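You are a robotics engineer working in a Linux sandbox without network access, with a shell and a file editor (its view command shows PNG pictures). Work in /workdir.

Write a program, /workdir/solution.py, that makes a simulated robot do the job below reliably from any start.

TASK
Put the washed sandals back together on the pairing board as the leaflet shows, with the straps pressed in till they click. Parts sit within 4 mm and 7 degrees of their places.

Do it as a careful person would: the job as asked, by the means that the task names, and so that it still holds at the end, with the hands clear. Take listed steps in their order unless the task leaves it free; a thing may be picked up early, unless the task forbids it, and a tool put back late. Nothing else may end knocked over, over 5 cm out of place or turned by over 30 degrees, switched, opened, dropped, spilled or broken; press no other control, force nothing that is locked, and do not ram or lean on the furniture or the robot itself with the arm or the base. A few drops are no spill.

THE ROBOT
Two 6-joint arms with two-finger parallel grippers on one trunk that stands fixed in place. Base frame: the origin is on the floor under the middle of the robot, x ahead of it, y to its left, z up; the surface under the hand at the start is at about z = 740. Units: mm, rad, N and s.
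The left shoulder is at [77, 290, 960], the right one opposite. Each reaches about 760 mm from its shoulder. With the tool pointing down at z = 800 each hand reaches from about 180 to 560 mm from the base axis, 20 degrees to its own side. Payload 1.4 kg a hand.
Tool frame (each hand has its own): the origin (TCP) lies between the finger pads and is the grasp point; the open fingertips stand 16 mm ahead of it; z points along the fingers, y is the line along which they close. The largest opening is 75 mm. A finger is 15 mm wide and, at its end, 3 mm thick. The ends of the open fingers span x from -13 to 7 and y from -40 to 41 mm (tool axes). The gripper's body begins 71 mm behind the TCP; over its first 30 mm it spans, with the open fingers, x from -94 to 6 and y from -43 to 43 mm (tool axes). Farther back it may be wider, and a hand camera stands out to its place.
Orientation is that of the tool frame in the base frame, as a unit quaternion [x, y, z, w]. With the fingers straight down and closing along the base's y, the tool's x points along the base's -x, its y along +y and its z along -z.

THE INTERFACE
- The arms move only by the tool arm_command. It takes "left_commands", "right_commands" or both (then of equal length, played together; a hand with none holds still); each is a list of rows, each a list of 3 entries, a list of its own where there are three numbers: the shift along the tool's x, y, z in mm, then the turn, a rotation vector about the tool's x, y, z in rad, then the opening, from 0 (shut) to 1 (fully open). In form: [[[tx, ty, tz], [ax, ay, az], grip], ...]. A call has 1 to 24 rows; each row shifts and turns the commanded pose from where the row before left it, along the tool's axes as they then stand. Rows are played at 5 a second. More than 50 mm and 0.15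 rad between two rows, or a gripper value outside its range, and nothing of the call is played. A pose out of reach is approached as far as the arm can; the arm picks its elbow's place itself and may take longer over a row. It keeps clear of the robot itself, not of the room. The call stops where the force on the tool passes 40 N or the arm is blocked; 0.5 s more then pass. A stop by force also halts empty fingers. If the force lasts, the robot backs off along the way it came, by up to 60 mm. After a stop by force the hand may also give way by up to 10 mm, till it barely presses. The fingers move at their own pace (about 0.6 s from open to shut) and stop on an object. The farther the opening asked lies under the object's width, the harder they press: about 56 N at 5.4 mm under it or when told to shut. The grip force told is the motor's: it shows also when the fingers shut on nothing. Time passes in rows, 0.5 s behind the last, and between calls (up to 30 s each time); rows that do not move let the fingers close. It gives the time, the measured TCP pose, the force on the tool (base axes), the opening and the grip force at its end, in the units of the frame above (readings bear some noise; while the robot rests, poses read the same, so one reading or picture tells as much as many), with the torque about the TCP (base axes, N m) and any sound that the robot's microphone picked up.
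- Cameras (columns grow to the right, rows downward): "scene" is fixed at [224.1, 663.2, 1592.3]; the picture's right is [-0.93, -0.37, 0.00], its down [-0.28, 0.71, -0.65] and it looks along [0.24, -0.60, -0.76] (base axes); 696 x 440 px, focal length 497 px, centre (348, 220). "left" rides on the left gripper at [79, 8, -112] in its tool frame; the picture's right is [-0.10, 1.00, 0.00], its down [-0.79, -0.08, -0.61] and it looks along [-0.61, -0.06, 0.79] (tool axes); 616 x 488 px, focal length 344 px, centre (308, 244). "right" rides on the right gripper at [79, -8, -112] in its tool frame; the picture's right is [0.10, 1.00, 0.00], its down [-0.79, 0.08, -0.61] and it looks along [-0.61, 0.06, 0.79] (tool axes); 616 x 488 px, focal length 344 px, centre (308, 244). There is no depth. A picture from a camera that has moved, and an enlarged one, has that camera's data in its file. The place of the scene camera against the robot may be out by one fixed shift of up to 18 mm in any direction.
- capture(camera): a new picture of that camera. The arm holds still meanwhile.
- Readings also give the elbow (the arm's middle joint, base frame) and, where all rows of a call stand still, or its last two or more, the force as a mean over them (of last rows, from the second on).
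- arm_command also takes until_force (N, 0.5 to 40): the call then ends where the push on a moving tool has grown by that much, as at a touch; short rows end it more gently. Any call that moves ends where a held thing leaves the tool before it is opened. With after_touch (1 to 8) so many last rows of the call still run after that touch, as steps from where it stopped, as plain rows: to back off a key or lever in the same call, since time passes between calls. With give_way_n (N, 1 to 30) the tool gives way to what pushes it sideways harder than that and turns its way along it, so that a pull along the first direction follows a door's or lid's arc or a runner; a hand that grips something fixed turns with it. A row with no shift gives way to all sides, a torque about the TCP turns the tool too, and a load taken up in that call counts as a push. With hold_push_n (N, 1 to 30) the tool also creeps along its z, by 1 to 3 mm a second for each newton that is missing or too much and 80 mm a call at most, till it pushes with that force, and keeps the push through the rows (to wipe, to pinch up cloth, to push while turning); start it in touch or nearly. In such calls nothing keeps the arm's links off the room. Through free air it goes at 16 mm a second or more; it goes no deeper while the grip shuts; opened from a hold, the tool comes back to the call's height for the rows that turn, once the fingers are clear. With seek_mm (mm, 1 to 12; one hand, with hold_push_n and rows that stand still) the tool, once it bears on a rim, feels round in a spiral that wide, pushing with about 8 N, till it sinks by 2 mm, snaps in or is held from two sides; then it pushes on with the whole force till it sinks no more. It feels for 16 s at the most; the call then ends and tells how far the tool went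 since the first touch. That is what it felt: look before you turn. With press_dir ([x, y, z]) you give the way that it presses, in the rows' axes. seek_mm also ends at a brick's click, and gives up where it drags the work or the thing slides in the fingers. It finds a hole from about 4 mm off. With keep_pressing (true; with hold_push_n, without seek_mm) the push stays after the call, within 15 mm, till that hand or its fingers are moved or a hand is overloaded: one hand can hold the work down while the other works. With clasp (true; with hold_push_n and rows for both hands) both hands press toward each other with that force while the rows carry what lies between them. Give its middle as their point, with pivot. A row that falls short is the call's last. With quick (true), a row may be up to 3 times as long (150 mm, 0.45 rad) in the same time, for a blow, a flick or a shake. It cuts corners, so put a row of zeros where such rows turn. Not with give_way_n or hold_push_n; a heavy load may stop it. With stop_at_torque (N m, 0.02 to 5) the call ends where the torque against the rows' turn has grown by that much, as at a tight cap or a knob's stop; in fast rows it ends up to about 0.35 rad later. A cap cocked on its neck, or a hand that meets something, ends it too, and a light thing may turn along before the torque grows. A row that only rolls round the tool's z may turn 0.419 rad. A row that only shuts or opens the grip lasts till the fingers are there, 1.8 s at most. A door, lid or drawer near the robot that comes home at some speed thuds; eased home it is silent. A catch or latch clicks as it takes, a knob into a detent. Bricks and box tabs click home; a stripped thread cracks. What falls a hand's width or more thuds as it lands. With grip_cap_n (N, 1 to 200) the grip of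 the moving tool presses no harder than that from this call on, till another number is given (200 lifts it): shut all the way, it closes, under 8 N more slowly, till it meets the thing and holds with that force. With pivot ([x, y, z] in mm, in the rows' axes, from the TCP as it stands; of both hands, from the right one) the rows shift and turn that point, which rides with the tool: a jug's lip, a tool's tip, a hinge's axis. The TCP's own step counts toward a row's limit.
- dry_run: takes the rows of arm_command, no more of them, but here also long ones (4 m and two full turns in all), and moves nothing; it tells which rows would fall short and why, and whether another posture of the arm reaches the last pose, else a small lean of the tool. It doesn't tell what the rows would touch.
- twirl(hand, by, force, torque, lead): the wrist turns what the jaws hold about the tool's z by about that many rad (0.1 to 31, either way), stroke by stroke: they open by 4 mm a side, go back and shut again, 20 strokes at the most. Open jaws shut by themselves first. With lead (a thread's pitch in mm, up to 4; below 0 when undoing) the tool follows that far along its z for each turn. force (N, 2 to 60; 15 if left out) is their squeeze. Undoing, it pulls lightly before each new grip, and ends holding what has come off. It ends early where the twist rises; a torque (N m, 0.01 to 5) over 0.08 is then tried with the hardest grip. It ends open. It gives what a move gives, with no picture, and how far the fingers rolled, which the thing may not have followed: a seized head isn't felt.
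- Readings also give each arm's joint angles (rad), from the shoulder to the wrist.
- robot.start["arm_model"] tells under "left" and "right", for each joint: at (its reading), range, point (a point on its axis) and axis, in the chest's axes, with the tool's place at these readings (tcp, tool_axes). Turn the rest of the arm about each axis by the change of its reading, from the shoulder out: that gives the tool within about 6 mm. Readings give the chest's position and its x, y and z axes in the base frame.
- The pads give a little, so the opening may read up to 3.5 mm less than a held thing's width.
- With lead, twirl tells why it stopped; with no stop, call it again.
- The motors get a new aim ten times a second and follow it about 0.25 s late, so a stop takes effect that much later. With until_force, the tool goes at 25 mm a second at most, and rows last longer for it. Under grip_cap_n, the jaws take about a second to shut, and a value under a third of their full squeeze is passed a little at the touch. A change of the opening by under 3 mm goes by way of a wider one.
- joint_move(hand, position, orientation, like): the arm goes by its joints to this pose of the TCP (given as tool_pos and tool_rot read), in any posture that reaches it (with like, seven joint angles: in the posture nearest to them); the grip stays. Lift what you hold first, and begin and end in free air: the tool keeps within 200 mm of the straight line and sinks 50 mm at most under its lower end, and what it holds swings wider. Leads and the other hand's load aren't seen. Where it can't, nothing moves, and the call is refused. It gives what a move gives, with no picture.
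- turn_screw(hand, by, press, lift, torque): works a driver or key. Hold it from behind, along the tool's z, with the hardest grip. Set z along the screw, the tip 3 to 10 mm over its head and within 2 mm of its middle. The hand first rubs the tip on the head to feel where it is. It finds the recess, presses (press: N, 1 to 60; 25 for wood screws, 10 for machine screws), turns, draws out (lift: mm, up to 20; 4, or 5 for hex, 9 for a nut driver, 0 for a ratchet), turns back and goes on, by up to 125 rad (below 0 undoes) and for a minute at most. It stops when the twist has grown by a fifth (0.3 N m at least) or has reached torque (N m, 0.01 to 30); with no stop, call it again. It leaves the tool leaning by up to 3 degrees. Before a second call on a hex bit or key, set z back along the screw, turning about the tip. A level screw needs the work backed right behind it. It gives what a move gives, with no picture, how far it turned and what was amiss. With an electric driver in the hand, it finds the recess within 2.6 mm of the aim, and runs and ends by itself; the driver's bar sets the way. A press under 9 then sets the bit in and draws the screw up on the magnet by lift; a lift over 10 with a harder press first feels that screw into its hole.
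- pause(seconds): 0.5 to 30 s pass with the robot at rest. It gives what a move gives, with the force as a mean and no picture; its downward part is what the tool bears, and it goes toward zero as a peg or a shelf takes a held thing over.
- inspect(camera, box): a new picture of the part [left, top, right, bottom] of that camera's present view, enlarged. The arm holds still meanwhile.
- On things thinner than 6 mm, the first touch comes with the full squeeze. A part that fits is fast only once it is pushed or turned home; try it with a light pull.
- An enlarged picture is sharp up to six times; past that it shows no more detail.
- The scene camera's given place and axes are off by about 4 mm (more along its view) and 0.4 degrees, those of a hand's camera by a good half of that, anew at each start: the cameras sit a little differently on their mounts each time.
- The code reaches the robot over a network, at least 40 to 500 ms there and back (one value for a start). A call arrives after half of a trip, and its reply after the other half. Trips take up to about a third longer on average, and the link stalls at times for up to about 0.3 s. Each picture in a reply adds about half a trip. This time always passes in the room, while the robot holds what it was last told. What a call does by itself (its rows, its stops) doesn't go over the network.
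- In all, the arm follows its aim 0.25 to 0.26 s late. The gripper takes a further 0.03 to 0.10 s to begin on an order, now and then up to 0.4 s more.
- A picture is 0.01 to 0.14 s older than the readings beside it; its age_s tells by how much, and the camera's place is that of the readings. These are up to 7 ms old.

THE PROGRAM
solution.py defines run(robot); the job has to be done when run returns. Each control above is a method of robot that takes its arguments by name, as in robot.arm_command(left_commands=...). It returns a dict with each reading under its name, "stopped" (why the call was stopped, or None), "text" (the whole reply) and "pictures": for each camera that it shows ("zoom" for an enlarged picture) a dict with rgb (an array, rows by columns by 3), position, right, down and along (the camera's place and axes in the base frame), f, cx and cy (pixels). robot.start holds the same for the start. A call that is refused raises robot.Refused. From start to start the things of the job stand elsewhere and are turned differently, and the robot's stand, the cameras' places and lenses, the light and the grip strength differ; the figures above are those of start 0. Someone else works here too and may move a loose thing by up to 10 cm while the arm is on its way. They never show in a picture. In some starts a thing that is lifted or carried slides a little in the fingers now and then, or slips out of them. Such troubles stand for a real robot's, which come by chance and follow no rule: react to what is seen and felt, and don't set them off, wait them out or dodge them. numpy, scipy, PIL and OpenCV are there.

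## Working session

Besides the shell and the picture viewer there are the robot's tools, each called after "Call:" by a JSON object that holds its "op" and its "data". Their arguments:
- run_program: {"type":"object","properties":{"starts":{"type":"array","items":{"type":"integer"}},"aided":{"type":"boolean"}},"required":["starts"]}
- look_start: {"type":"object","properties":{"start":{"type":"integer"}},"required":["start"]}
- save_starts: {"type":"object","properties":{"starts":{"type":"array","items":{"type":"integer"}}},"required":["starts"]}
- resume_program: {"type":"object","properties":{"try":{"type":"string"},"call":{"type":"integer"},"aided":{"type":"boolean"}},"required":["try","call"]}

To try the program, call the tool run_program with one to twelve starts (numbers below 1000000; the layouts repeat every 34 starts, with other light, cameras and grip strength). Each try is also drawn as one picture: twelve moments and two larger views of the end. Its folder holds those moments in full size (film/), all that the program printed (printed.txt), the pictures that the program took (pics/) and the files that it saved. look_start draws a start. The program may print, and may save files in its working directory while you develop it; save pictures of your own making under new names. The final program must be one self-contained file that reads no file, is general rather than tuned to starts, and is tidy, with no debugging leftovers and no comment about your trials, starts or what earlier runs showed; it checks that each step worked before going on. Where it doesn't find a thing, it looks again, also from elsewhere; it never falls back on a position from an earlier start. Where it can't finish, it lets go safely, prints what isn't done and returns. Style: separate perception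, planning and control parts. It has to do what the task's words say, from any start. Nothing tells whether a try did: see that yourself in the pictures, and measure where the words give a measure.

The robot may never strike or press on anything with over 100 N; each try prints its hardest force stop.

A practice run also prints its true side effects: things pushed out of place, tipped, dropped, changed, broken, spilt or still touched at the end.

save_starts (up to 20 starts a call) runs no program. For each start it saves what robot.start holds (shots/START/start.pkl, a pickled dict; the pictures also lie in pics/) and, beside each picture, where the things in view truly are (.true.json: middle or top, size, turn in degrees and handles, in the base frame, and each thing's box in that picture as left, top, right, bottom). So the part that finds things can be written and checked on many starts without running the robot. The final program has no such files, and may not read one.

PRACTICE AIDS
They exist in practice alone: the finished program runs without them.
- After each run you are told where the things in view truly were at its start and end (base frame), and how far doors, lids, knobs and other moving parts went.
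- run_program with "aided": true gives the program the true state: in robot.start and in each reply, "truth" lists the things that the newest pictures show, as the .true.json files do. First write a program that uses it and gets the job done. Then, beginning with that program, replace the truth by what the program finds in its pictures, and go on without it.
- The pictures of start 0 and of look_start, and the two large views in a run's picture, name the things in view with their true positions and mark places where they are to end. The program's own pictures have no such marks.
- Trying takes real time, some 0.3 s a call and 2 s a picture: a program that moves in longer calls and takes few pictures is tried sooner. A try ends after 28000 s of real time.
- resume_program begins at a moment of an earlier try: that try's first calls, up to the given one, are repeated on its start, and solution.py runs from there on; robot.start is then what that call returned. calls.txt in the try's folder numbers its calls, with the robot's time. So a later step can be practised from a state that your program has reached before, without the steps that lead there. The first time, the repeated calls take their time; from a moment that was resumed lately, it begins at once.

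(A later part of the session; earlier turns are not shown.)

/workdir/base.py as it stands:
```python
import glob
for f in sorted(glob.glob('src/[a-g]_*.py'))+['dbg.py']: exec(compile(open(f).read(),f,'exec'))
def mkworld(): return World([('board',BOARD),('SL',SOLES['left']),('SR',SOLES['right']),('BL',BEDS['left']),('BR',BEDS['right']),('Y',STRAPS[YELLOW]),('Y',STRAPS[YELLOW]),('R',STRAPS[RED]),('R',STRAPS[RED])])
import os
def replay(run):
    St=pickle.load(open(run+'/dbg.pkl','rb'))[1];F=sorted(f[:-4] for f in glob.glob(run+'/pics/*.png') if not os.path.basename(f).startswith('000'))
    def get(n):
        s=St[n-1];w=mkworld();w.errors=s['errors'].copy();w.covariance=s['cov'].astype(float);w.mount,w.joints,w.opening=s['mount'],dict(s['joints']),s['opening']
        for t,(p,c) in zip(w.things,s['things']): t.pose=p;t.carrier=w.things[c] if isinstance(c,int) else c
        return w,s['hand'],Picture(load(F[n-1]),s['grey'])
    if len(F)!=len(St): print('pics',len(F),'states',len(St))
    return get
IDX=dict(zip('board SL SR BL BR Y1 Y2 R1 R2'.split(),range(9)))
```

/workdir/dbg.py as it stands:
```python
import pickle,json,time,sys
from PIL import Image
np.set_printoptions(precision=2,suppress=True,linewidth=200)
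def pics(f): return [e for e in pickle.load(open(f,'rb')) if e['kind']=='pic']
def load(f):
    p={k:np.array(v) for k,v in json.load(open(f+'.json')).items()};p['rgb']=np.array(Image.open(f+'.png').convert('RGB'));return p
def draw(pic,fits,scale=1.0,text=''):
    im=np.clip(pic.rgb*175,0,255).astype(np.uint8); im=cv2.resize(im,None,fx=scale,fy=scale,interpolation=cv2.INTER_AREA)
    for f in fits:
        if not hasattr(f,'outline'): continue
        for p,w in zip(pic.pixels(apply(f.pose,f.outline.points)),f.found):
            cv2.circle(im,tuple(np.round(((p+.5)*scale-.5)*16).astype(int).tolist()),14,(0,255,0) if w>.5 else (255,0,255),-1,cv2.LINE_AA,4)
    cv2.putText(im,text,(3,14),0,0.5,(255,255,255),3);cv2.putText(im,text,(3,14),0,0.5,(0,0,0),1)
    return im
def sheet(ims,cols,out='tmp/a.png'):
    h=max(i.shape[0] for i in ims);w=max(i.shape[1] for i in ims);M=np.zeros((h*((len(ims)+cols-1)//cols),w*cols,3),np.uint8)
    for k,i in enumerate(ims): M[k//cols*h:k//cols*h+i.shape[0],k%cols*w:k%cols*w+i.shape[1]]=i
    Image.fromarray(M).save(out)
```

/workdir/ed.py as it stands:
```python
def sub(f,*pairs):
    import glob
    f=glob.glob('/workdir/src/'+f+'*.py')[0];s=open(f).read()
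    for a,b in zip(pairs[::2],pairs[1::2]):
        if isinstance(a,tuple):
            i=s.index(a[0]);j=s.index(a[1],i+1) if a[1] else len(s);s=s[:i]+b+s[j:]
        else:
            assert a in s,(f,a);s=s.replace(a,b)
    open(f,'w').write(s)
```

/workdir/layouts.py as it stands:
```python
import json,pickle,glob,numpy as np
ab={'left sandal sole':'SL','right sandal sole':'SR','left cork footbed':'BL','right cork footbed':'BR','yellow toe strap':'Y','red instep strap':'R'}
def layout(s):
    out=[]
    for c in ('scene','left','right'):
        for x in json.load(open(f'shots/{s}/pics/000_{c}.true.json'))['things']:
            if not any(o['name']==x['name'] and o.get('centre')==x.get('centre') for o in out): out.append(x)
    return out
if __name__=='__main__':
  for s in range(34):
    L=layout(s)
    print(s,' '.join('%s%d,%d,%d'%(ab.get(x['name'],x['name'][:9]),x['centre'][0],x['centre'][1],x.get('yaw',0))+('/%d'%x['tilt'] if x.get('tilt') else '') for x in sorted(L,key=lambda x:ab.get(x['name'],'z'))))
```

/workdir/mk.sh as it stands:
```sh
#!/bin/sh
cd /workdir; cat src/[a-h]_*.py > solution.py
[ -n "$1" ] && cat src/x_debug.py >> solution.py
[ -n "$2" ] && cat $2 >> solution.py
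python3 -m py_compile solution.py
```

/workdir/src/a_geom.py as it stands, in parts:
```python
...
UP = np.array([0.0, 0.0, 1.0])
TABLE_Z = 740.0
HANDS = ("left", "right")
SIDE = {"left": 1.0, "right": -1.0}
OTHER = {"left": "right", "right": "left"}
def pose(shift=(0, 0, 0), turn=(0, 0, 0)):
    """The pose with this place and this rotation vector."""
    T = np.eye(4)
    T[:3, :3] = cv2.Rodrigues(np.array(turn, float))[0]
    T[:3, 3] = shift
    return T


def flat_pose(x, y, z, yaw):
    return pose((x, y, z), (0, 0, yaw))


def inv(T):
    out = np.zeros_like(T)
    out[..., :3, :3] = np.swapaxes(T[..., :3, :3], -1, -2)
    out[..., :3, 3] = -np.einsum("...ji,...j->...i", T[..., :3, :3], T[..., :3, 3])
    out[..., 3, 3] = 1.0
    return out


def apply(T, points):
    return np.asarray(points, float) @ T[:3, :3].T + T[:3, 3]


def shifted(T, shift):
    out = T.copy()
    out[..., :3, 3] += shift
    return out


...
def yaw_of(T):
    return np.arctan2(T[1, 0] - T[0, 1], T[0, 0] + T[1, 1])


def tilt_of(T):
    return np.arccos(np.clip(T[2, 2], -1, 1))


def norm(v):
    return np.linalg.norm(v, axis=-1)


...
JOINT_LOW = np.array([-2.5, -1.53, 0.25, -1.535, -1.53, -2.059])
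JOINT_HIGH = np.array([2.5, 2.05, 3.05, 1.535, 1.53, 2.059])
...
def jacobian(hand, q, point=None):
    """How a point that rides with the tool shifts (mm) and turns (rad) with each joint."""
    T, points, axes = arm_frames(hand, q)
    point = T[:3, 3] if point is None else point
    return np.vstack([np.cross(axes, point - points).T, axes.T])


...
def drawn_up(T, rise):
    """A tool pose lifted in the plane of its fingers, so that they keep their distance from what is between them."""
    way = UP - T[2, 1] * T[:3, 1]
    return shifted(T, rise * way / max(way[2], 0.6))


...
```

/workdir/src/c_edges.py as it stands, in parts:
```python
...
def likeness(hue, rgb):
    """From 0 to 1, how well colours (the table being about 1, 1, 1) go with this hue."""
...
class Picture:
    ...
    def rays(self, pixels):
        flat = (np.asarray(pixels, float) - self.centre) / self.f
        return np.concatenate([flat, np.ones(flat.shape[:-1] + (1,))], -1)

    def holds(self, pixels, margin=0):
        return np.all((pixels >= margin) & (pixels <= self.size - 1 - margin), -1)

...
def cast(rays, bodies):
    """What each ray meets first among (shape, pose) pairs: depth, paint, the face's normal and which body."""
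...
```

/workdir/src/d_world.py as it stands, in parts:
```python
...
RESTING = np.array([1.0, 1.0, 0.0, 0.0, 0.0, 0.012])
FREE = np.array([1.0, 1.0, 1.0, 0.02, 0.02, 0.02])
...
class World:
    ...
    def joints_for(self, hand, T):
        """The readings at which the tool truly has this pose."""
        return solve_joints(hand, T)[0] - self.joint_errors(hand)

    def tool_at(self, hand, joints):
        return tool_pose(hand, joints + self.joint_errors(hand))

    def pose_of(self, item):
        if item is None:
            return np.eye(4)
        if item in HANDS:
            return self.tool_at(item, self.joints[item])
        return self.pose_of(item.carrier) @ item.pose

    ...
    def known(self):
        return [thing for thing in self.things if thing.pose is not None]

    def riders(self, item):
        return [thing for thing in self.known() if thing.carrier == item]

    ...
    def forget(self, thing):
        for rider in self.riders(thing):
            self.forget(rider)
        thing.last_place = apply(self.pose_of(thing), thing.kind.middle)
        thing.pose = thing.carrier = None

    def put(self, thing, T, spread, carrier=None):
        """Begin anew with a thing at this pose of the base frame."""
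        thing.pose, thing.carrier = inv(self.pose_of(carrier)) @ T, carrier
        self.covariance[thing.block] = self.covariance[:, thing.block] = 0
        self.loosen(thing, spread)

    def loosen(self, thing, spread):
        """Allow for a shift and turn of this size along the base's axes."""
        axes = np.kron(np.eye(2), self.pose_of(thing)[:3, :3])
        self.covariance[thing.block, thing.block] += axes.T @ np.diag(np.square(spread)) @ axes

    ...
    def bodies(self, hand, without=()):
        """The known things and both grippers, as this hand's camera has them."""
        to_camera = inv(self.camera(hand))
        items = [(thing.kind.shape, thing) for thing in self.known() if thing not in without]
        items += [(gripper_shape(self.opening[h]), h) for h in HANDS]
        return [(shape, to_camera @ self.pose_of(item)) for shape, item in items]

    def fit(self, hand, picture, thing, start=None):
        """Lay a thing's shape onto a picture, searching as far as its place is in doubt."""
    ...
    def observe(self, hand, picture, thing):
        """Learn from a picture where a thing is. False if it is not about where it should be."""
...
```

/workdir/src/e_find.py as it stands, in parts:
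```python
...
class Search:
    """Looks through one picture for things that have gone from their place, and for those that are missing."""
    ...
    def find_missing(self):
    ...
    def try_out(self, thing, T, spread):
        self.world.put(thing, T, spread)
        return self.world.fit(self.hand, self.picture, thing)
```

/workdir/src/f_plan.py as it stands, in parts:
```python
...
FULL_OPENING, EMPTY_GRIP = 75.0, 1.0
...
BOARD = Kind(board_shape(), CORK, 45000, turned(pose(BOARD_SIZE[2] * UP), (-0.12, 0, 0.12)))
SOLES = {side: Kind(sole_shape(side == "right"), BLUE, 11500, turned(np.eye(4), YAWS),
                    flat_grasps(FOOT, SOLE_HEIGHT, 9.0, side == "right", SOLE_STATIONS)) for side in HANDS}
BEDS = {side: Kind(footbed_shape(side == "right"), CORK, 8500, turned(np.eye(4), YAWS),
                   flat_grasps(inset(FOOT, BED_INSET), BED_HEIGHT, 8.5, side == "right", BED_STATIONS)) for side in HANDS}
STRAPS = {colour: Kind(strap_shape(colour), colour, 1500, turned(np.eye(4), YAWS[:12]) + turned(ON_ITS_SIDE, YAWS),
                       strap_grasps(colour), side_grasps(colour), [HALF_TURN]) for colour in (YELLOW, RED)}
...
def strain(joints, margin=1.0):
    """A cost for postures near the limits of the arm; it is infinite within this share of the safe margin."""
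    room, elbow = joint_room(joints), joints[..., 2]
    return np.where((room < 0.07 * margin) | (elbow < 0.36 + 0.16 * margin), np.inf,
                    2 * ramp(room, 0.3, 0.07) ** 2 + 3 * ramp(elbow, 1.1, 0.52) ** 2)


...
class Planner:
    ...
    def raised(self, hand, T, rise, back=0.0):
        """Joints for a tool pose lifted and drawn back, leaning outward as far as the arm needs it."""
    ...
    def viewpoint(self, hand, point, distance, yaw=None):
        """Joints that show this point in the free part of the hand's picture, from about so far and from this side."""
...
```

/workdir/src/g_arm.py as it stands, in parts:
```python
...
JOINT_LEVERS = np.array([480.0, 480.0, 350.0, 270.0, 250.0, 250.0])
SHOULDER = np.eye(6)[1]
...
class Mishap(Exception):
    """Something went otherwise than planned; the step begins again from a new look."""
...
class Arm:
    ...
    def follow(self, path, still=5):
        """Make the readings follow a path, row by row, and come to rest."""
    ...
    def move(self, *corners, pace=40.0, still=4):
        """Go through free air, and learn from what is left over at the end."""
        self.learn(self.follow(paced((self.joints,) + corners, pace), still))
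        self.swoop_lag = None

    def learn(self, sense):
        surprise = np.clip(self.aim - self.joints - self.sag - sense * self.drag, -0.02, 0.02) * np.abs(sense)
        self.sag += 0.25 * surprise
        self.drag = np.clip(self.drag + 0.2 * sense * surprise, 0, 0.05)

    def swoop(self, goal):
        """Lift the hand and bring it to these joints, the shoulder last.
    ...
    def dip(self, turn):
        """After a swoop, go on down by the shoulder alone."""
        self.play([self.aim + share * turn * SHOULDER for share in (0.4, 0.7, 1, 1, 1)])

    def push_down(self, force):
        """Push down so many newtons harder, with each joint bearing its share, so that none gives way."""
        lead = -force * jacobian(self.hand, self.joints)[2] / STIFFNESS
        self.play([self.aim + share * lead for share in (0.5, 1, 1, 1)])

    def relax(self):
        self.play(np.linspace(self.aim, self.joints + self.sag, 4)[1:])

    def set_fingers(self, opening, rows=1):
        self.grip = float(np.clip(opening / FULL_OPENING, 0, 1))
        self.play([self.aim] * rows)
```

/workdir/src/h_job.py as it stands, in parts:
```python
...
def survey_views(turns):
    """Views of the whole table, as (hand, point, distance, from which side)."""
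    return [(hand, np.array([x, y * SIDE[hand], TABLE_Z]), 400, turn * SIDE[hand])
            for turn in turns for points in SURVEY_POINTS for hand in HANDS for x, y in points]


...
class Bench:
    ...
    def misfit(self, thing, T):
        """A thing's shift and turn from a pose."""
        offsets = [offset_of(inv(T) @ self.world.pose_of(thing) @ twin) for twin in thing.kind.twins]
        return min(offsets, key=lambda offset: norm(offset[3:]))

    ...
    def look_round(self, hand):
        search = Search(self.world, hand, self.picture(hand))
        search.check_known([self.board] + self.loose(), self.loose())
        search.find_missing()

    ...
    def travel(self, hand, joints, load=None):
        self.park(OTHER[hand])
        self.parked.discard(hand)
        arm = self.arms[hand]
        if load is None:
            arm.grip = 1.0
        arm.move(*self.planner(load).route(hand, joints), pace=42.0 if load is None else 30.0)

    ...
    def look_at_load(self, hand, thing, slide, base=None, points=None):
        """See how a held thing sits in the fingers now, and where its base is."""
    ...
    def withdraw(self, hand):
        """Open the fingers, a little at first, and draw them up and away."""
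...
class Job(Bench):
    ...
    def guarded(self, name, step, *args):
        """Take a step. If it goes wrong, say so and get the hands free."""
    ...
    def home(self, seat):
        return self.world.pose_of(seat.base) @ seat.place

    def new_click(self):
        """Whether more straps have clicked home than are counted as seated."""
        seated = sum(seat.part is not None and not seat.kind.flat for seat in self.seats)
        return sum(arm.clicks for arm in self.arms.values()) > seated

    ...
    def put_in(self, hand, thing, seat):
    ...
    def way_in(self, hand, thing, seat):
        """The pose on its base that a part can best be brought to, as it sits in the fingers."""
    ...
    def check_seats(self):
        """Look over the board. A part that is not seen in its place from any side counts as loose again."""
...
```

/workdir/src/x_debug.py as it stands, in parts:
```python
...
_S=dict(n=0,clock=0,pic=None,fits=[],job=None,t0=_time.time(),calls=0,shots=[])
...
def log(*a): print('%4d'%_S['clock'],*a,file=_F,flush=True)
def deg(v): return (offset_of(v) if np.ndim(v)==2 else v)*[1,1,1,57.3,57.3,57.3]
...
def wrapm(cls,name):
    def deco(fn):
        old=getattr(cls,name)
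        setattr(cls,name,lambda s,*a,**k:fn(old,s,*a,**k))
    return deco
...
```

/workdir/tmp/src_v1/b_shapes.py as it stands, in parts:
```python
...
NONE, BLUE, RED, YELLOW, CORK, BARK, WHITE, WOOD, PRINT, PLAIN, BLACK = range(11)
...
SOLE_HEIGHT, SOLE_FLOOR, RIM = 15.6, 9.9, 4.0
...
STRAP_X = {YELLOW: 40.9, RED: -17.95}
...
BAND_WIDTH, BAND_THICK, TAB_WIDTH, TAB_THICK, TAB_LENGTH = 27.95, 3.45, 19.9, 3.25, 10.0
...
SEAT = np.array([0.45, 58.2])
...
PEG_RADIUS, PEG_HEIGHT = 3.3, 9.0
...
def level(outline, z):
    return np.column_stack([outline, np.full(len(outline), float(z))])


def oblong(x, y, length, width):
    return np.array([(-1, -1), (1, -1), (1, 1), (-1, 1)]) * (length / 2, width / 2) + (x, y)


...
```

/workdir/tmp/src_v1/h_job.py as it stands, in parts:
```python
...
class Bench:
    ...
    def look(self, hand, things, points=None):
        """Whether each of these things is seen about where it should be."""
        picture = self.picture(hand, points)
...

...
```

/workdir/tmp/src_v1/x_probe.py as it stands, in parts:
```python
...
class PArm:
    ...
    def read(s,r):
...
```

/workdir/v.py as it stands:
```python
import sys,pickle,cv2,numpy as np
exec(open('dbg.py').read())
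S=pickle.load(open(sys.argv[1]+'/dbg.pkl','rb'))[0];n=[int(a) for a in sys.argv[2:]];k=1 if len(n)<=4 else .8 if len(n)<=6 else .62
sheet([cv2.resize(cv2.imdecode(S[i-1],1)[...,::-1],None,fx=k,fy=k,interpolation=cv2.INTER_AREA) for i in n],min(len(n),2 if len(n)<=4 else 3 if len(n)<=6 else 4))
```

```bash
cd /workdir && cp -r src tmp/src_v2 && cat > tmp/e1.py <<'E'
from ed import sub
sub('g_', ('        lifted = np.where(SHOULDER > 0','        self.swoop_lag = lag +'),
'''        lifted = self.aim + SHOULDER * np.minimum(aim + up - self.aim, 0)
        rows = 2 + int(np.abs((aim + back - lifted) * JOINT_LEVERS).max() / 25)
        aims = [(self.aim + lifted) / 2, *np.linspace(lifted, aim + back, rows + 1)]
        aims += [aim + up + share * aside for share in (1, 0.5, 0.17, 0, 0)]
        aims += [aim + share * up for share in (0.5, 0.3, 0.15, 0, 0, 0)]
        self.play(np.clip(aims, JOINT_LOW, JOINT_HIGH))
''')
sub('h_',
'''        self.board, self.parked = self.world.things[0], set()
''','''        self.board, self.parked, self.way_out = self.world.things[0], set(), {}
''',
'''        world.put(thing, thing.pose, FREE, hand)
        arm.move(''','''        world.put(thing, thing.pose, FREE, hand)
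        self.way_out[hand] = inv(world.pose_of(hand)) @ drawn_up(world.pose_of(hand), 25)
        arm.move(''',
('    def withdraw(self','    def free_hands'),
'''    def withdraw(self, hand):
        """Open the fingers, a little at first, draw them off the way they came onto the thing, and lift them."""
        arm, planner = self.arms[hand], self.planner()
        arm.relax()
        arm.set_fingers(arm.opening + np.clip(2 * arm.opening, 8, 18), rows=2)
        here = self.world.pose_of(hand)
        off = here @ self.way_out.pop(hand) if hand in self.way_out else drawn_up(here, 25)
        off[2, 3] = max(off[2, 3], here[2, 3] + 3)
        arm.move(planner.raised(hand, off, 0), planner.raised(hand, off, here[2, 3] + 55 - off[2, 3]), pace=15.0, still=2)
        arm.set_fingers(FULL_OPENING)

''',
('MOST_TRIES = 12','class Job'),
'''MOST_TRIES = 12
HOVER_GAP = 3.5
# After each miss, a part is aimed this far aside from where its seat is seen.
ASIDE = [(0, 0), (0, 0), (0, 0.9), (0, -0.9), (0.8, 0), (-0.8, 0), (0, 1.8), (0, -1.8)]
PUSHES = (4.0, 3.0, 3.0, 3.0)
SLOTS_IN_VIEW = level(oblong(-15, 0, 130, 110), 0)
SANDAL_IN_VIEW = np.vstack([level(oblong(0, 0, 210, 110), 0), level(oblong(10, 0, 90, 40), 72)])


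class Fitting:
    """How a part goes down between pegs, rim or slots that are this deep.

    It has to pass through the pose `mouth`, counted from its seat, with its lowest edge within `play` in x and y,
    and is then dipped so much farther.
    """

    def __init__(self, depth, mouth, play, dip):
        self.depth, self.mouth, self.play, self.dip = depth, mouth, np.array(play), dip


BETWEEN_PEGS = Fitting(PEG_HEIGHT, pose((0, 0, 1.5)), (1.4, 1.4), 4.0)
INSIDE_RIM = Fitting(5.0, pose((0.8, 0, 6.9), (0, -0.028, 0)), (1.4, 0.7), 7.0)
INTO_SLOTS = Fitting(TAB_LENGTH, pose((0, 0, TAB_LENGTH)), (0.85, 0.85), 7.0)


class Seat:
    """Where a part belongs: its place on a base, and how it fits in there."""

    def __init__(self, world, side, name, kind, base, place, fitting):
        self.world, self.side, self.name, self.kind, self.base = world, side, f"{side} {name}", kind, base
        self.place, self.fitting, self.tries = pose(place), fitting, 0

    @property
    def part(self):
        return next((thing for thing in self.world.riders(self.base) if thing.kind is self.kind), None)


def leaflet_steps(world):
    """The seats of each step of the leaflet, in its order."""
    board, soles = world.things[0], dict(zip(HANDS, world.things[1:3]))
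    yield [Seat(world, side, "sole", SOLES[side], board, (*SEAT * (1, SIDE[side]), 0), BETWEEN_PEGS) for side in HANDS]
    yield [Seat(world, side, "footbed", BEDS[side], soles[side], SOLE_FLOOR * UP, INSIDE_RIM) for side in HANDS]
    for name, colour in (("toe strap", YELLOW), ("instep strap", RED)):
        place = (STRAP_X[colour], 0, SOLE_HEIGHT - TAB_LENGTH)
        yield [Seat(world, side, name, STRAPS[colour], soles[side], place, INTO_SLOTS) for side in HANDS]


''',
('    def sits(self','    def advance'),
'''    def foot_heights(self, thing, seat):
        return apply(inv(self.home(seat)) @ self.world.pose_of(thing), thing.kind.feet)[:, 2]

    def sits(self, thing, seat):
        error = self.misfit(thing, self.home(seat))
        return norm(error[:2]) < 4 and abs(error[5]) < 0.1 and self.foot_heights(thing, seat).max() < 0.65 * seat.fitting.depth

''',
('    def put_in(self','    def way_in'),
'''    def put_in(self, hand, thing, seat):
        world = self.world
        place = self.way_in(hand, thing, seat)
        self.travel(hand, self.planner(thing).raised(hand, world.pose_of(seat.base) @ place @ inv(thing.pose), 36), thing)
        self.look_at_load(hand, thing, 1.0, seat.base)
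        insert = {BETWEEN_PEGS: self.lay_sole, INSIDE_RIM: self.lay_footbed, INTO_SLOTS: self.press_strap}[seat.fitting]
        try:
            insert(hand, thing, seat, self.way_in(hand, thing, seat))
        except Mishap:
            if not self.new_click():
                raise
        if seat.kind.flat:
            world.put(thing, world.pose_of(thing), 2 * FREE, seat.base)
        else:
            world.put(thing, self.home(seat), 0.5 * FREE, seat.base)
            self.centre_sandal(hand, self.sole_seats[seat.side])
        self.withdraw(hand)
        if seat.kind.flat and self.doubtful(hand, [seat]):
            self.check_seats()

''',
('    def insert(self','    def check_seats'),
'''    def lay_sole(self, hand, thing, seat, place):
        """Set a sole down between its pegs, and again while it lands off their middle."""
        for attempt in range(7):
            heights = self.dip_in(hand, thing, seat, place)
            off = self.misfit(thing, self.home(seat))[:2]
            if heights.mean() < 4 and heights.max() < seat.fitting.depth - 1.5:
                if norm(off) < 1.5 + 0.6 * attempt:
                    return
                place = shifted(place, (*-0.5 * off, 0))
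        raise Mishap("it does not go down between the pegs")

    def lay_footbed(self, hand, thing, seat, place):
        """Lower a footbed into its sole heel first, so that the rim guides the rest of it."""
        for aside in ASIDE:
            if self.dip_in(hand, thing, seat, shifted(place, (*aside, 0))).mean() < seat.fitting.depth - 1.1:
                self.bring_to(hand, self.world.pose_of(seat.base) @ place @ inv(thing.pose))
                self.arms[hand].push_down(2.5)
                if self.look_closely(hand, thing, seat, 0.7).max() < 0.55 * seat.fitting.depth:
                    return
                self.arms[hand].relax()
        raise Mishap("it does not go into the sole")

    def press_strap(self, hand, thing, seat, place):
        """Dip a strap's tabs into their slots, and press on it till it clicks."""
        for aside in ASIDE:
            if self.dip_in(hand, thing, seat, shifted(place, (*aside, 0))).max() < seat.fitting.depth - 1.5:
                self.bring_to(hand, self.world.pose_of(seat.base) @ place @ inv(thing.pose))
                for force in PUSHES:
                    if not self.new_click():
                        self.arms[hand].push_down(force)
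                self.arms[hand].relax()
            if self.new_click():
                return
        raise Mishap("it does not click into its slots")

    def centre_sandal(self, hand, seat):
        """With a strap that has clicked still in the fingers, draw its sandal back to the middle between the pegs."""
        world = self.world
        for _ in range(3):
            picture = self.picture(hand)
            world.loosen(seat.part, RESTING)
            if not (world.observe(hand, picture, self.board) and world.observe(hand, picture, seat.part)):
                return
            back = inv(world.pose_of(seat.part)) @ self.home(seat)
            middles = level([(x, 0) for x in STRAP_X.values()], 0)
            if norm((apply(back, middles) - middles)[:, :2]).max() < 2.3:
                return
            slide = flat_pose(*back[:2, 3], 0, yaw_of(back))
            self.bring_to(hand, self.home(seat) @ slide @ inv(self.home(seat)) @ world.pose_of(hand))

    def bring_to(self, hand, T):
        arm = self.arms[hand]
        arm.follow(np.linspace(arm.joints, self.world.joints_for(hand, T), 4)[1:], still=2)

    def dip_in(self, hand, thing, seat, place):
        """Line a part up just over its seat and dip it in. Gives how high its feet still are."""
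        turn = self.line_up(hand, thing, seat, seat.place @ seat.fitting.mouth @ inv(seat.place) @ place)
        if not self.new_click():
            self.arms[hand].dip(turn)
        return self.look_closely(hand, thing, seat, 1.0)

    def line_up(self, hand, thing, seat, mouth):
        """Hover where the shoulder alone will take a part through this pose on its base. Gives the turn for that."""
        world, arm, feet, fitting = self.world, self.arms[hand], thing.kind.feet, seat.fitting
        at_mouth = apply(inv(seat.place) @ mouth, feet)[:, 2]
        play = fitting.play + 0.17 * (at_mouth - at_mouth.min())[:, None] * thing.kind.flat
        wary = arm.swoop_lag is None
        for attempt in range(8):
            target = world.pose_of(seat.base) @ mouth
            goal = world.joints_for(hand, target @ inv(thing.pose))
            if not np.isfinite(strain(goal, 0.25)):
                raise Mishap("it has slid too far in the fingers")
            lever = -jacobian(hand, goal, target[:3, 3])[2, 1]
            arm.swoop(goal - SHOULDER * (fitting.depth - at_mouth.min() + HOVER_GAP + 2.5 * wary) / lever)
            heights = self.look_closely(hand, thing, seat, 0.3)
            target = world.pose_of(seat.base) @ mouth
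            turn = (world.pose_of(thing)[2, 3] - target[2, 3]) / lever
            landing = inv(target) @ world.tool_at(hand, arm.joints + turn * SHOULDER) @ thing.pose
            miss = np.max(np.abs(apply(landing, feet) - feet)[:, :2] / play)
            if miss < 1 + 0.15 * attempt or heights.max() < fitting.depth - 2.5 or self.new_click():
                return turn + fitting.dip / lever
            wary = heights.min() < fitting.depth + 0.5
        raise Mishap("it cannot be lined up")

    def look_closely(self, hand, thing, seat, slide):
        """Look at a held part and its seat. Gives how high the part's feet still are."""
        points = None if seat.base is self.board else apply(self.home(seat), SLOTS_IN_VIEW)
        self.look_at_load(hand, thing, slide, seat.base, points)
        return self.foot_heights(thing, seat)

    def doubtful(self, hand, seats):
        """Those of these seats whose parts new pictures do not show in their places."""
        world, left = self.world, []
        world.observe(hand, self.picture(hand), self.board)
        for side in sorted({seat.side for seat in seats}):
            sole_seat = self.sole_seats[side]
            picture = self.picture(hand, apply(self.home(sole_seat), SANDAL_IN_VIEW))
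            if sole_seat not in seats and sole_seat.part is not None:
                world.loosen(sole_seat.part, RESTING)
                world.observe(hand, picture, sole_seat.part)
            for seat in seats:
                if seat.side == side:
                    world.loosen(seat.part, FREE)
                    if not (world.observe(hand, picture, seat.part) and self.sits(seat.part, seat)):
                        left.append(seat)
        return left

''',
'''        self.seats = sum(self.steps, [])
''','''        self.seats, self.sole_seats = sum(self.steps, []), dict(zip(HANDS, self.steps[0]))
''')
sub('x_debug',
"deg(s.misfit(t,s.home(seat))),'top %.1f'%z);return z","deg(s.misfit(t,s.home(seat))),'feet %.1f..%.1f'%(z.min(),z.max()));return z\n@wrapm(Job,'bring_to')\ndef _(old,s,*a): _S['seq']+='b';old(s,*a)\n@wrapm(Job,'centre_sandal')\ndef _(old,s,h,seat): _S['seq']+='/';old(s,h,seat);log('  centred',deg(s.misfit(seat.part,s.home(seat))))")
E
PYTHONPATH=. python3 tmp/e1.py && ./mk.sh dbg && grep -n "p6[0-4]\b" runs/019_start7/log.txt | head; python3 v.py runs/019_start7 61 62 63 64
```

```text
163: 401   SLID p60 load Y2 0.89/90 [ 4.5 -1.8  1.4 -3.2 -3.6  2.5] 
165: 409       p61 load Y2 0.89/87 [-0.2  0.  -0.2  0.  -0.2 -0.3] 
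167: 418       p62 r Y1 1.00/26 [-2.1 -1.   3.1 -0.4  0.2  0.2] 
168: 437       p63 l board 0.96/195 [-1.8 -1.5 -1.2  0.1  0.1 -0.1] 
169: 437       p63 l Y1 0.96/22 [-0.8  0.2  0.5  0.  -0.   0. ] 
170: 437       p63 l R1 0.97/37 [-0.4 -0.3  0.2 -0.   0.  -0.2] 
171: 437       p63 l R2 0.86/38 [-0.  -0.1  0.5 -0.   0.   0.1] 
172: 437    p63 found Y2 [427.  109.4 754. ] yaw 160 tilt 90 share 0.85
174: 446       p64 l Y2 0.87/121 [ 0.5  3.1 -1.2 -0.5 -0.1 -0.4] 
```

View /workdir/tmp/a.png

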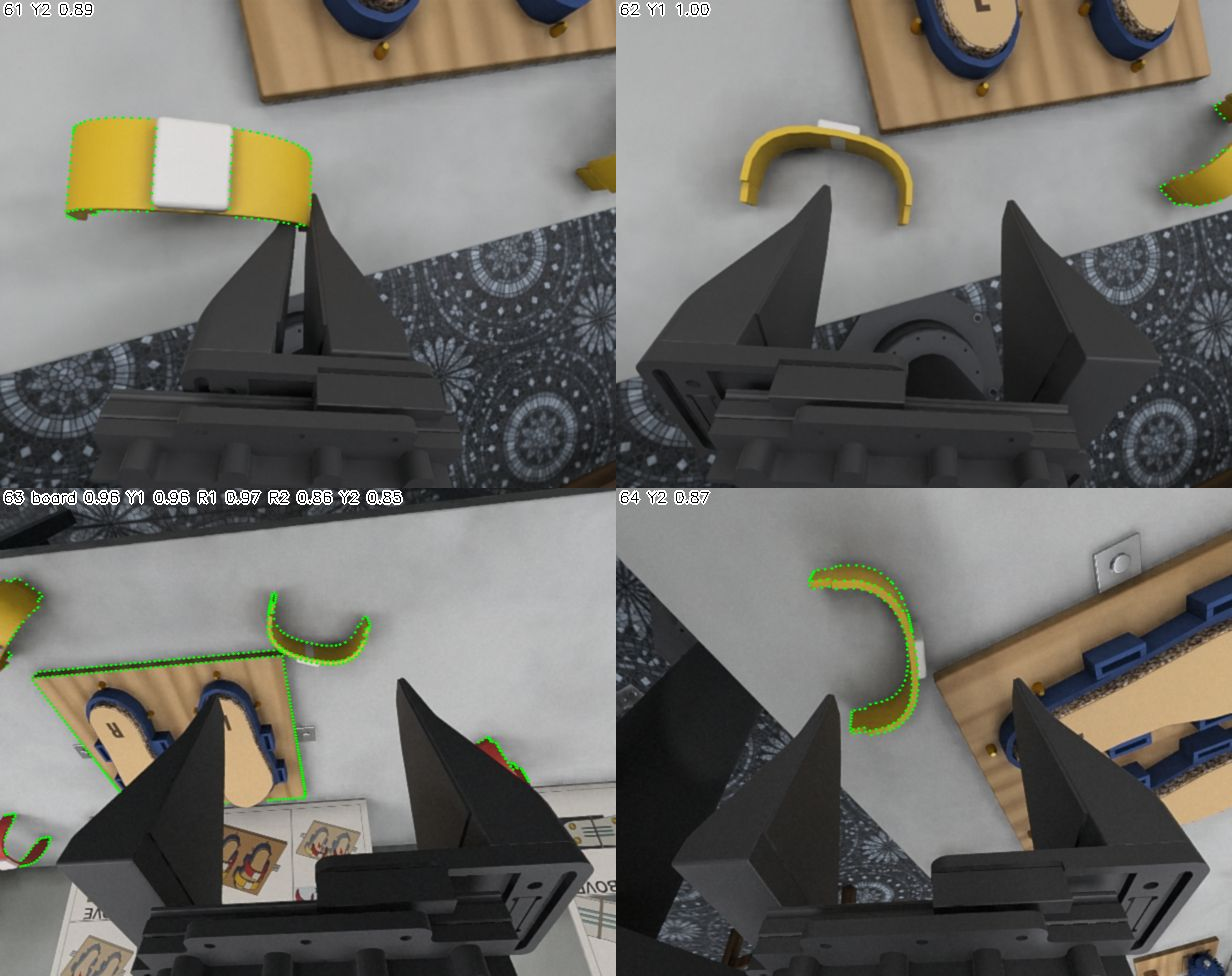

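```bash
cd /workdir && cat > tmp/t1.py <<'E'
exec(open('base.py').read())
g=replay('runs/019_start7')
os_=Search.slide;ot=Search.try_out
def sl(s,k,T,c):
    r=os_(s,k,T,c);L.append(round(r[0]));return r
def to(s,t,T,sp):
    f=ot(s,t,T,sp);print('  try',t.name,T[:3,3].round(),round(np.degrees(yaw_of(T))),round(tilt_of(T),1),'%.2f/%d'%(f.share,f.count));return f
Search.slide=sl;Search.try_out=to
for n in map(int,sys.argv[1:]):
    L=[];w,h,p=g(n);print(n,[t.name for t in w.things if t.pose is None]);Search(w,h,p).find_missing();print(sorted(L)[-8:],[t.name for t in w.things if t.pose is None])
E
python3 tmp/t1.py 62; grep -n "forget Y" runs/019_start7/log.txt -A1 | grep -o "p[0-9]*" | tr '\n' ' '
```

```text
62 ['Y']
[-47, 9, 19, 90, 118, 134, 207, 254] ['Y']
p p57 p p62 p p69 p p77 p p92 p p97 p p103 p p113 p116 p p126 p p133 p p140 
```

```bash
cd /workdir && cat > tmp/e2.py <<'E'
from ed import sub
sub('e_',
'''        clues = np.where(hidden, 0, 2 * likeness(kind.hue, self.picture.rgb) - 1).astype(np.float32)
        coloured = cv2.morphologyEx((clues > 0).astype(np.uint8), cv2.MORPH_OPEN, np.ones((4, 4), np.uint8))
''','''        clues = np.where(hidden, 0, 2 * likeness(kind.hue, self.picture.rgb) - 1).astype(np.float32)
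        coloured = cv2.morphologyEx((clues > 0).astype(np.uint8), cv2.MORPH_OPEN, np.ones((4, 4) if kind.flat else (2, 2)))
''',
'''        guesses = []
        for thing in {thing.kind''','''        if not things[0].kind.flat:
            width = 1 + 2 * round(2.0 / self.area(1, point) ** 0.5)
            clues = cv2.dilate(clues, np.ones((width, width)))
        guesses = []
        for thing in {thing.kind''',
'''        trials = []
        for area, T, thing in sorted(guesses, key=lambda guess: -guess[0])[:5]:
            if area > 0.3 * thing.kind.area:
''','''        guesses.sort(key=lambda guess: -guess[0])
        upright, lying = ([guess for guess in guesses if (tilt_of(guess[1]) > 0.8) == fallen] for fallen in (False, True))
        trials = []
        for area, T, thing in upright[:3] + lying[:3] if lying else upright[:5]:
            if area > 0.25 * thing.kind.area:
''')
E
PYTHONPATH=. python3 tmp/e2.py && python3 tmp/t1.py 62 69 77 92 97 103 113 126 133 140 | grep -v "^  try"; python3 findtest.py "range(34)"
```

```text
62 ['Y']
[669, 777, 1002, 1003, 1182, 1212, 1359, 1390] []
69 ['Y']
[157, 265, 524, 538, 676, 794, 836, 1089] []
77 ['Y']
[437, 627, 913, 922, 1011, 1059, 1173, 1509] []
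92 ['Y']
[763, 789, 792, 832, 842, 842, 1436, 1876] []
97 ['Y']
[851, 1141, 1288, 1335, 1536, 1546, 1709, 1752] []
103 ['Y']
[2, 121, 506, 510, 674, 751, 884, 1128] []
113 ['Y']
[289, 294, 697, 720, 726, 752, 959, 1214] []
126 ['Y']
[842, 1083, 1202, 1250, 1429, 1460, 1541, 1559] []
133 ['Y']
[53, 229, 505, 566, 649, 677, 835, 1078] []
140 ['Y', 'R']
[600, 608, 642, 650, 664, 708, 723, 765] ['Y']
0 board 554 0 -1.8 SL SR(8,-1)!! BL(15,-2)!! BR(8,-1)!! Y Y R(12,-1)!! R(15,-3)!!  3.6s
1 board 515 -58 -4.1 SL(26,-4)!! SR BL(11,-3)!! BR(11,-4)!! Y(13,-2)!! R(26,-5)!!  4.0s
2 board 449 93 -4.1 SL(10,-4)!! SR(22,-4)!! BL Y(7,-3)!! Y(17,-3)!! R(22,-4)!!  3.3s
3 board 457 -52 -1.6 SL SR BL(24,3)!! BR(11,-1)!! Y Y R(13,-2)!!  3.7s
4 board 557 -100 -1.1 SL(16,-1)!! SR BL BR(7,0)!! Y Y R R  4.4s
5 board 546 10 0.6 SL SR BL BR(19,0)!! Y(12,0)!! Y(48,-30)!! R  3.9s
6 board 453 -6 -0.7 SL SR(8,0)!! BL BR Y Y R(14,-4)!! R(7,-1)!!  3.8s
7 board 561 -47 1.5 SL BL(14,0)!! BR(7,0)!! Y Y R(13,2)!!  3.2s
8  0.1s
9 board 506 98 -0.4 SR BL Y Y R  3.1s
10 board 515 70 5.2 SL(17,4)!! SR(30,4)!! BL(30,7)!! BR(28,4)!! Y(18,6)!! Y(9,4)!!  4.2s
11 board 510 55 1.9 SL SR(13,1)!! BL(11,0)!! BR(14,1)!! Y Y(11,-1)!! R(20,0)!!  3.2s
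12 board 555 47 -0.9 SL SR BR Y Y R R  4.3s
13 board 513 53 1.0 SL SR(10,-2)!! BL BR Y Y(9,1)!! R(16,0)!!  3.5s
14 board 563 4 0.4 SL SR(9,0)!! BL(25,0)!! BR Y Y(9,1)!! R(75,-1)!! R(24,0)!!  3.5s
15 board 490 -16 -3.4 SL(11,-2)!! SR BL(7,-1)!! BR(13,-3)!! Y(7,0)!! Y(7,0)!! R  4.4s
16 board 540 -75 -3.1 BL Y(19,-2)!! R(20,-3)!!  3.3s
17 board 460 -48 -0.8 SL(23,3)!! SR BL(12,3)!! Y Y R(35,2)!! R(24,4)!!  3.0s
18 board 497 -61 -2.9 SL SR(24,-2)!! BL(8,-3)!! Y R(15,-3)!! R(16,-3)!!  2.8s
19 board 502 -96 -0.4 SL SR Y Y R R  2.7s
20 board 451 93 -2.4 SL SR(14,-2)!! BL(10,-1)!! BR(13,-2)!! Y(8,-2)!! Y R(9,0)!! R(21,-2)!!  3.6s
21 board 495 -47 2.7 SR BL(14,3)!! Y(10,3)!! Y R(29,2)!! R(12,1)!!  2.8s
22 board 540 -87 0.6 SR(449,-172)!! BR(23,0)!! Y(19,0)!! Y R(8,2)!!  2.0s
23 board 560 55 -0.5 SL(8,0)!! SR BL(24,-4)!! BR(10,-1)!! Y Y(7,0)!! R(11,0)!!  3.1s
24 board 499 17 1.0 SL(37,-4)!! SR(17,-4)!! BL(20,-4)!! BR(19,0)!! Y(11,-4)!! Y(3,-4)!!  3.9s
25 board 461 -46 3.8 SL(18,4)!! SR(20,3)!! BL(12,2)!! BR(23,3)!! Y(12,2)!! R(11,3)!! R(20,3)!!  4.4s
26 board 510 9 0.7 SL(10,0)!! SR(10,0)!! BL(840,76)!! Y Y(8,0)!!  3.3s
27 board 450 42 -0.6 SL(7,0)!! SR(11,0)!! BL BR Y(10,0)!! Y(8,0)!! R R(10,0)!!  3.0s
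28 board 558 48 0.3 SR BL BR Y Y R R  2.9s
29  0.1s
30 board 546 75 -6.6 SR(18,-6)!! BL(23,-6)!!  1.2s
31 board 505 -54 0.1 SL SR BR Y Y R(8,0)!! R(23,5)!!  3.6s
32 board 494 -60 -0.9 SL(13,-1)!! SR(20,0)!! BL(9,-6)!! BR(10,-1)!! Y(14,0)!! Y(12,0)!! R(39,-20)!!  3.4s
33 board 451 43 -2.0 SL SR(15,-1)!! BL(10,-2)!! BR(9,-2)!! Y(8,-1)!! Y R(21,-2)!!  3.2s
```

```bash
cd /workdir && python3 findtest.py "[22,26,5,32]" && python3 layouts.py | sed -n '6p;23p;27p;33p'
```

```text
22 board 540 -87 0.6 SR(449,-172)!! BR(23,0)!! Y(19,0)!! Y R(8,2)!!  2.0s
26 board 510 9 0.7 SL(10,0)!! SR(10,0)!! BL(840,76)!! Y Y(8,0)!!  2.6s
5 board 546 10 0.6 SL SR BL BR(19,0)!! Y(12,0)!! Y(48,-30)!! R  3.7s
32 board 494 -60 -0.9 SL(13,-1)!! SR(20,0)!! BL(9,-6)!! BR(10,-1)!! Y(14,0)!! Y(12,0)!! R(39,-20)!!  4.4s
5 BL541,-352,165 BR570,452,-130 R754,377,142 R766,-285,129 SL531,239,-6 SR560,-209,6 Y418,97,-1 Y415,-12,-22/6 red scrap540,650,-90
22 BL544,-470,-172 BR546,344,110 R703,230,155 R374,-290,-149 SL546,137,3 SR546,-300,176 Y383,216,145 Y380,-142,175 red scrap540,550,-90
26 BL450,-404,27 BR456,423,110 R726,294,-61 R730,-343,-68 SL490,211,-6 SR498,-202,-27 Y345,195,171 Y338,-61,-22 leaflet719,0,-90
32 BL456,-424,-36 BR442,363,42 R724,258,177 R682,-345,95 SL528,184,3 SR519,-268,-4 Y341,-26,74 Y340,93,-21 steel sie395,-685,-90 red drain492,-685,-90 wooden dr540,-685,-90 blue roll573,-685,-90
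```

View /workdir/tmp/a.png

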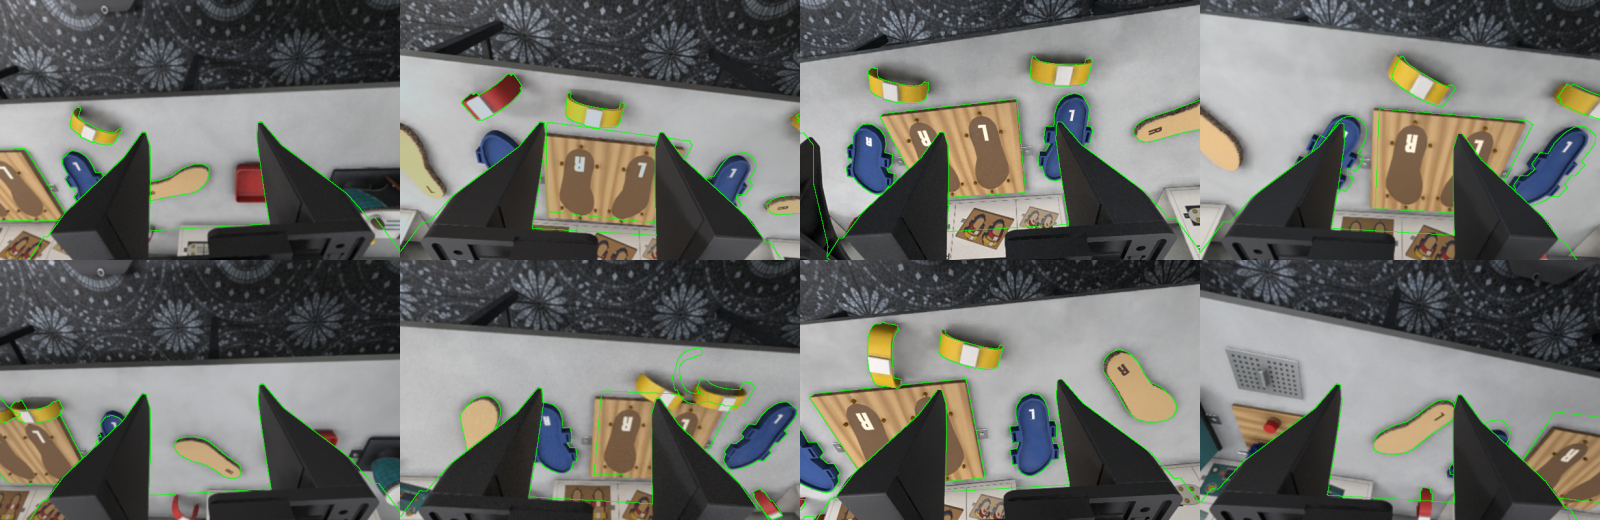

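```bash
cd /workdir && cat > tmp/e3.py <<'E'
from ed import sub
sub('e_',
'''        self.world.learn(self.try_out(thing, T, spread))
        return True
''','''        fit = self.try_out(thing, T, spread)
        if thing.kind is not BOARD and self.uncovered(thing.kind, fit.pose) < (0.8 if thing.kind.flat else 0.6):
            self.world.forget(thing)
            return False
        self.world.learn(fit)
        return True

    def uncovered(self, kind, T):
        """The share of a part, at this pose from the camera, that is in the picture and not behind a hand."""
        pixels = self.picture.pixels(apply(T, kind.underside))
        hands = self.world.bodies(self.hand, self.world.things)
        return np.mean(self.picture.holds(pixels) & (cast(self.picture.rays(pixels), hands)[3] < 0))
''',
'''keep the one whose edges the picture shows."""
''','''keep the one whose edges the picture shows.

        A part that is partly hidden cannot be told from its mirror image; only its place is noted, for a better look.
        """
''')
sub('d_','def observe(self, hand, picture, thing):','def observe(self, hand, picture, thing, least_share=0.62):','else 0.62)','else least_share)')
sub('h_',
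('def views_of','class Bench'),
'''def nearer_hand(point):
    return "left" if point[1] > 0 else "right"


def views_of(point, distance):
    hand = nearer_hand(point)
    hands = [hand, OTHER[hand] if abs(point[1]) < 150 else hand, hand]
    return [(hand, np.array([*point[:2], TABLE_Z]), distance, turn * SIDE[hand]) for hand, turn in zip(hands, (0, -1.0, 0.9))]


''',
('    def survey(self','    def travel'),
'''    def take_view(self, hand, *view):
        self.travel(hand, self.planner().viewpoint(hand, *view))
        self.look_round(hand)

    def look_for_lost(self, hands=HANDS):
        """Look for missing things where they were last seen."""
        for thing in self.world.things:
            if thing.pose is None and thing.last_place is not None and nearer_hand(thing.last_place) in hands:
                for view in views_of(thing.last_place, 330):
                    if thing.pose is None:
                        self.take_view(*view)
                thing.last_place = None

    def survey(self, turns, enough, things):
        """Take one view of the table after another, till any or all of these things are found."""
        self.look_for_lost()
        for view in survey_views(turns):
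            if enough(thing.pose is not None for thing in things):
                return
            self.take_view(*view)
            self.look_for_lost(view[:1])

''',
'''self.picture(hand), thing):
                world.forget''','''self.picture(hand), thing, 0.5):
                world.forget''',
'self.survey(survey_views([0.0]), lambda: len(self.world.known()) == len(self.world.things))','self.survey([0.0], all, self.world.things)',
('''        for thing in spare:
            if thing.pose is None and''','        found = [thing'),'''        self.survey([0.0, 0.9, -0.9], any, spare)
''',
'''                if not self.guarded(seat.name, self.advance, seat) and seat.tries % 3 == 0:
''','''                if not self.guarded(seat.name, self.advance, seat) and seat.tries % 2 == 0:
''')
E
PYTHONPATH=. python3 tmp/e3.py && ./mk.sh dbg && python3 findtest.py "[22,26,5,32]"
```

```text
22 board 537 -92 0.1 BR(19,0)!! Y(18,0)!! Y R(8,2)!!  2.2s
26 board 511 10 0.7 SL SR(11,0)!! Y(7,0)!! Y(9,0)!!  3.1s
5 board 545 10 0.5 SL SR BR(19,0)!! Y(13,0)!! Y R  4.9s
32 board 494 -59 -0.9 SL(13,-1)!! BR(9,-1)!! Y(13,-1)!! Y(11,0)!!  3.3s
```

Call:
{"op": "run_program", "data": {"starts": [7,5], "aided": true}}

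```text
start 7: the program ran to its end; ended at 818 s after 398 calls; force stops 0; side effects: none; picture: runs/020_start7/film.png
truly, at the start (base frame, mm): left sandal sole middle [486.0, 164.0, 748.0], turned -3.0 degrees; left cork footbed middle [506.0, -457.0, 747.0], turned -145.0 degrees; right sandal sole middle [570.0, -248.0, 748.0], turned 27.0 degrees; right cork footbed middle [453.0, 387.0, 747.0], turned -129.0 degrees; yellow toe strap middle [440.0, 70.0, 754.0], turned 140.0 degrees; red instep strap middle [622.0, 324.0, 772.0], turned 131.0 degrees; yellow toe strap middle [390.0, -161.0, 764.0], turned 38.0 degrees; red instep strap middle [715.0, -370.0, 772.0], turned 99.0 degrees
truly, at the end (base frame, mm): left sandal sole middle [559.0, 7.0, 760.0], turned 0.0 degrees; left cork footbed middle [560.0, 7.0, 769.0], turned 0.0 degrees; right sandal sole middle [557.0, -110.0, 760.0], turned -1.0 degrees; right cork footbed middle [557.0, -111.0, 769.0], turned -1.0 degrees; yellow toe strap middle [600.0, 7.0, 782.0], turned 0.0 degrees; red instep strap middle [541.0, 7.0, 790.0], turned 1.0 degrees; yellow toe strap middle [598.0, -111.0, 782.0], turned 180.0 degrees; red instep strap middle [539.0, -110.0, 790.0], turned 179.0 degrees; steel sieve middle [445.0, -685.0, 748.0], turned -90.0 degrees; red scrap tray middle [540.0, 600.0, 752.0], turned -90.0 degrees; red drain bung middle [542.0, -685.0, 760.0], turned -90.0 degrees
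right footbed: it does not go into the sole
right instep strap: the right sole is not seen in its place
Both sandals are together.

start 5: the program ran to its end; ended at 1125 s after 457 calls; force stops 0; side effects: none; picture: runs/020_start5/film.png
truly, at the start (base frame, mm): left sandal sole middle [531.0, 239.0, 748.0], turned -6.0 degrees; left cork footbed middle [541.0, -352.0, 747.0], turned 165.0 degrees; right sandal sole middle [560.0, -209.0, 748.0], turned 6.0 degrees; right cork footbed middle [570.0, 452.0, 747.0], turned -130.0 degrees; yellow toe strap middle [418.0, 97.0, 764.0], turned -1.0 degrees; red instep strap middle [754.0, 377.0, 772.0], turned 142.0 degrees; yellow toe strap middle [415.0, -12.0, 765.0], turned -22.0 degrees; red instep strap middle [766.0, -285.0, 772.0], turned 129.0 degrees; red scrap tray middle [540.0, 650.0, 752.0], turned -90.0 degrees
truly, at the end (base frame, mm): left sandal sole middle [559.0, 59.0, 760.0], turned 0.0 degrees; left cork footbed middle [559.0, 59.0, 769.0], turned 0.0 degrees; right sandal sole middle [559.0, -57.0, 760.0], turned 0.0 degrees; right cork footbed middle [559.0, -58.0, 769.0], turned 0.0 degrees; yellow toe strap middle [600.0, 60.0, 782.0], turned 0.0 degrees; red instep strap middle [541.0, 59.0, 790.0], turned 0.0 degrees; yellow toe strap middle [600.0, -57.0, 782.0], turned 0.0 degrees; red instep strap middle [541.0, -57.0, 790.0], turned -179.0 degrees; steel sieve middle [445.0, -635.0, 748.0], turned -90.0 degrees; red drain bung middle [542.0, -635.0, 760.0], turned -90.0 degrees; red scrap tray middle [540.0, 650.0, 752.0], turned -90.0 degrees; wooden draining board middle [590.0, -635.0, 748.0], turned -90.0 degrees; blue roller brush middle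 [623.0, -635.0, 771.0], turned -90.0 degrees
left footbed: it does not go into the sole
right footbed: it is not between the fingers
left instep strap: the left sole is not seen in its place
right instep strap: the right sole is not seen in its place
Both sandals are together.
```

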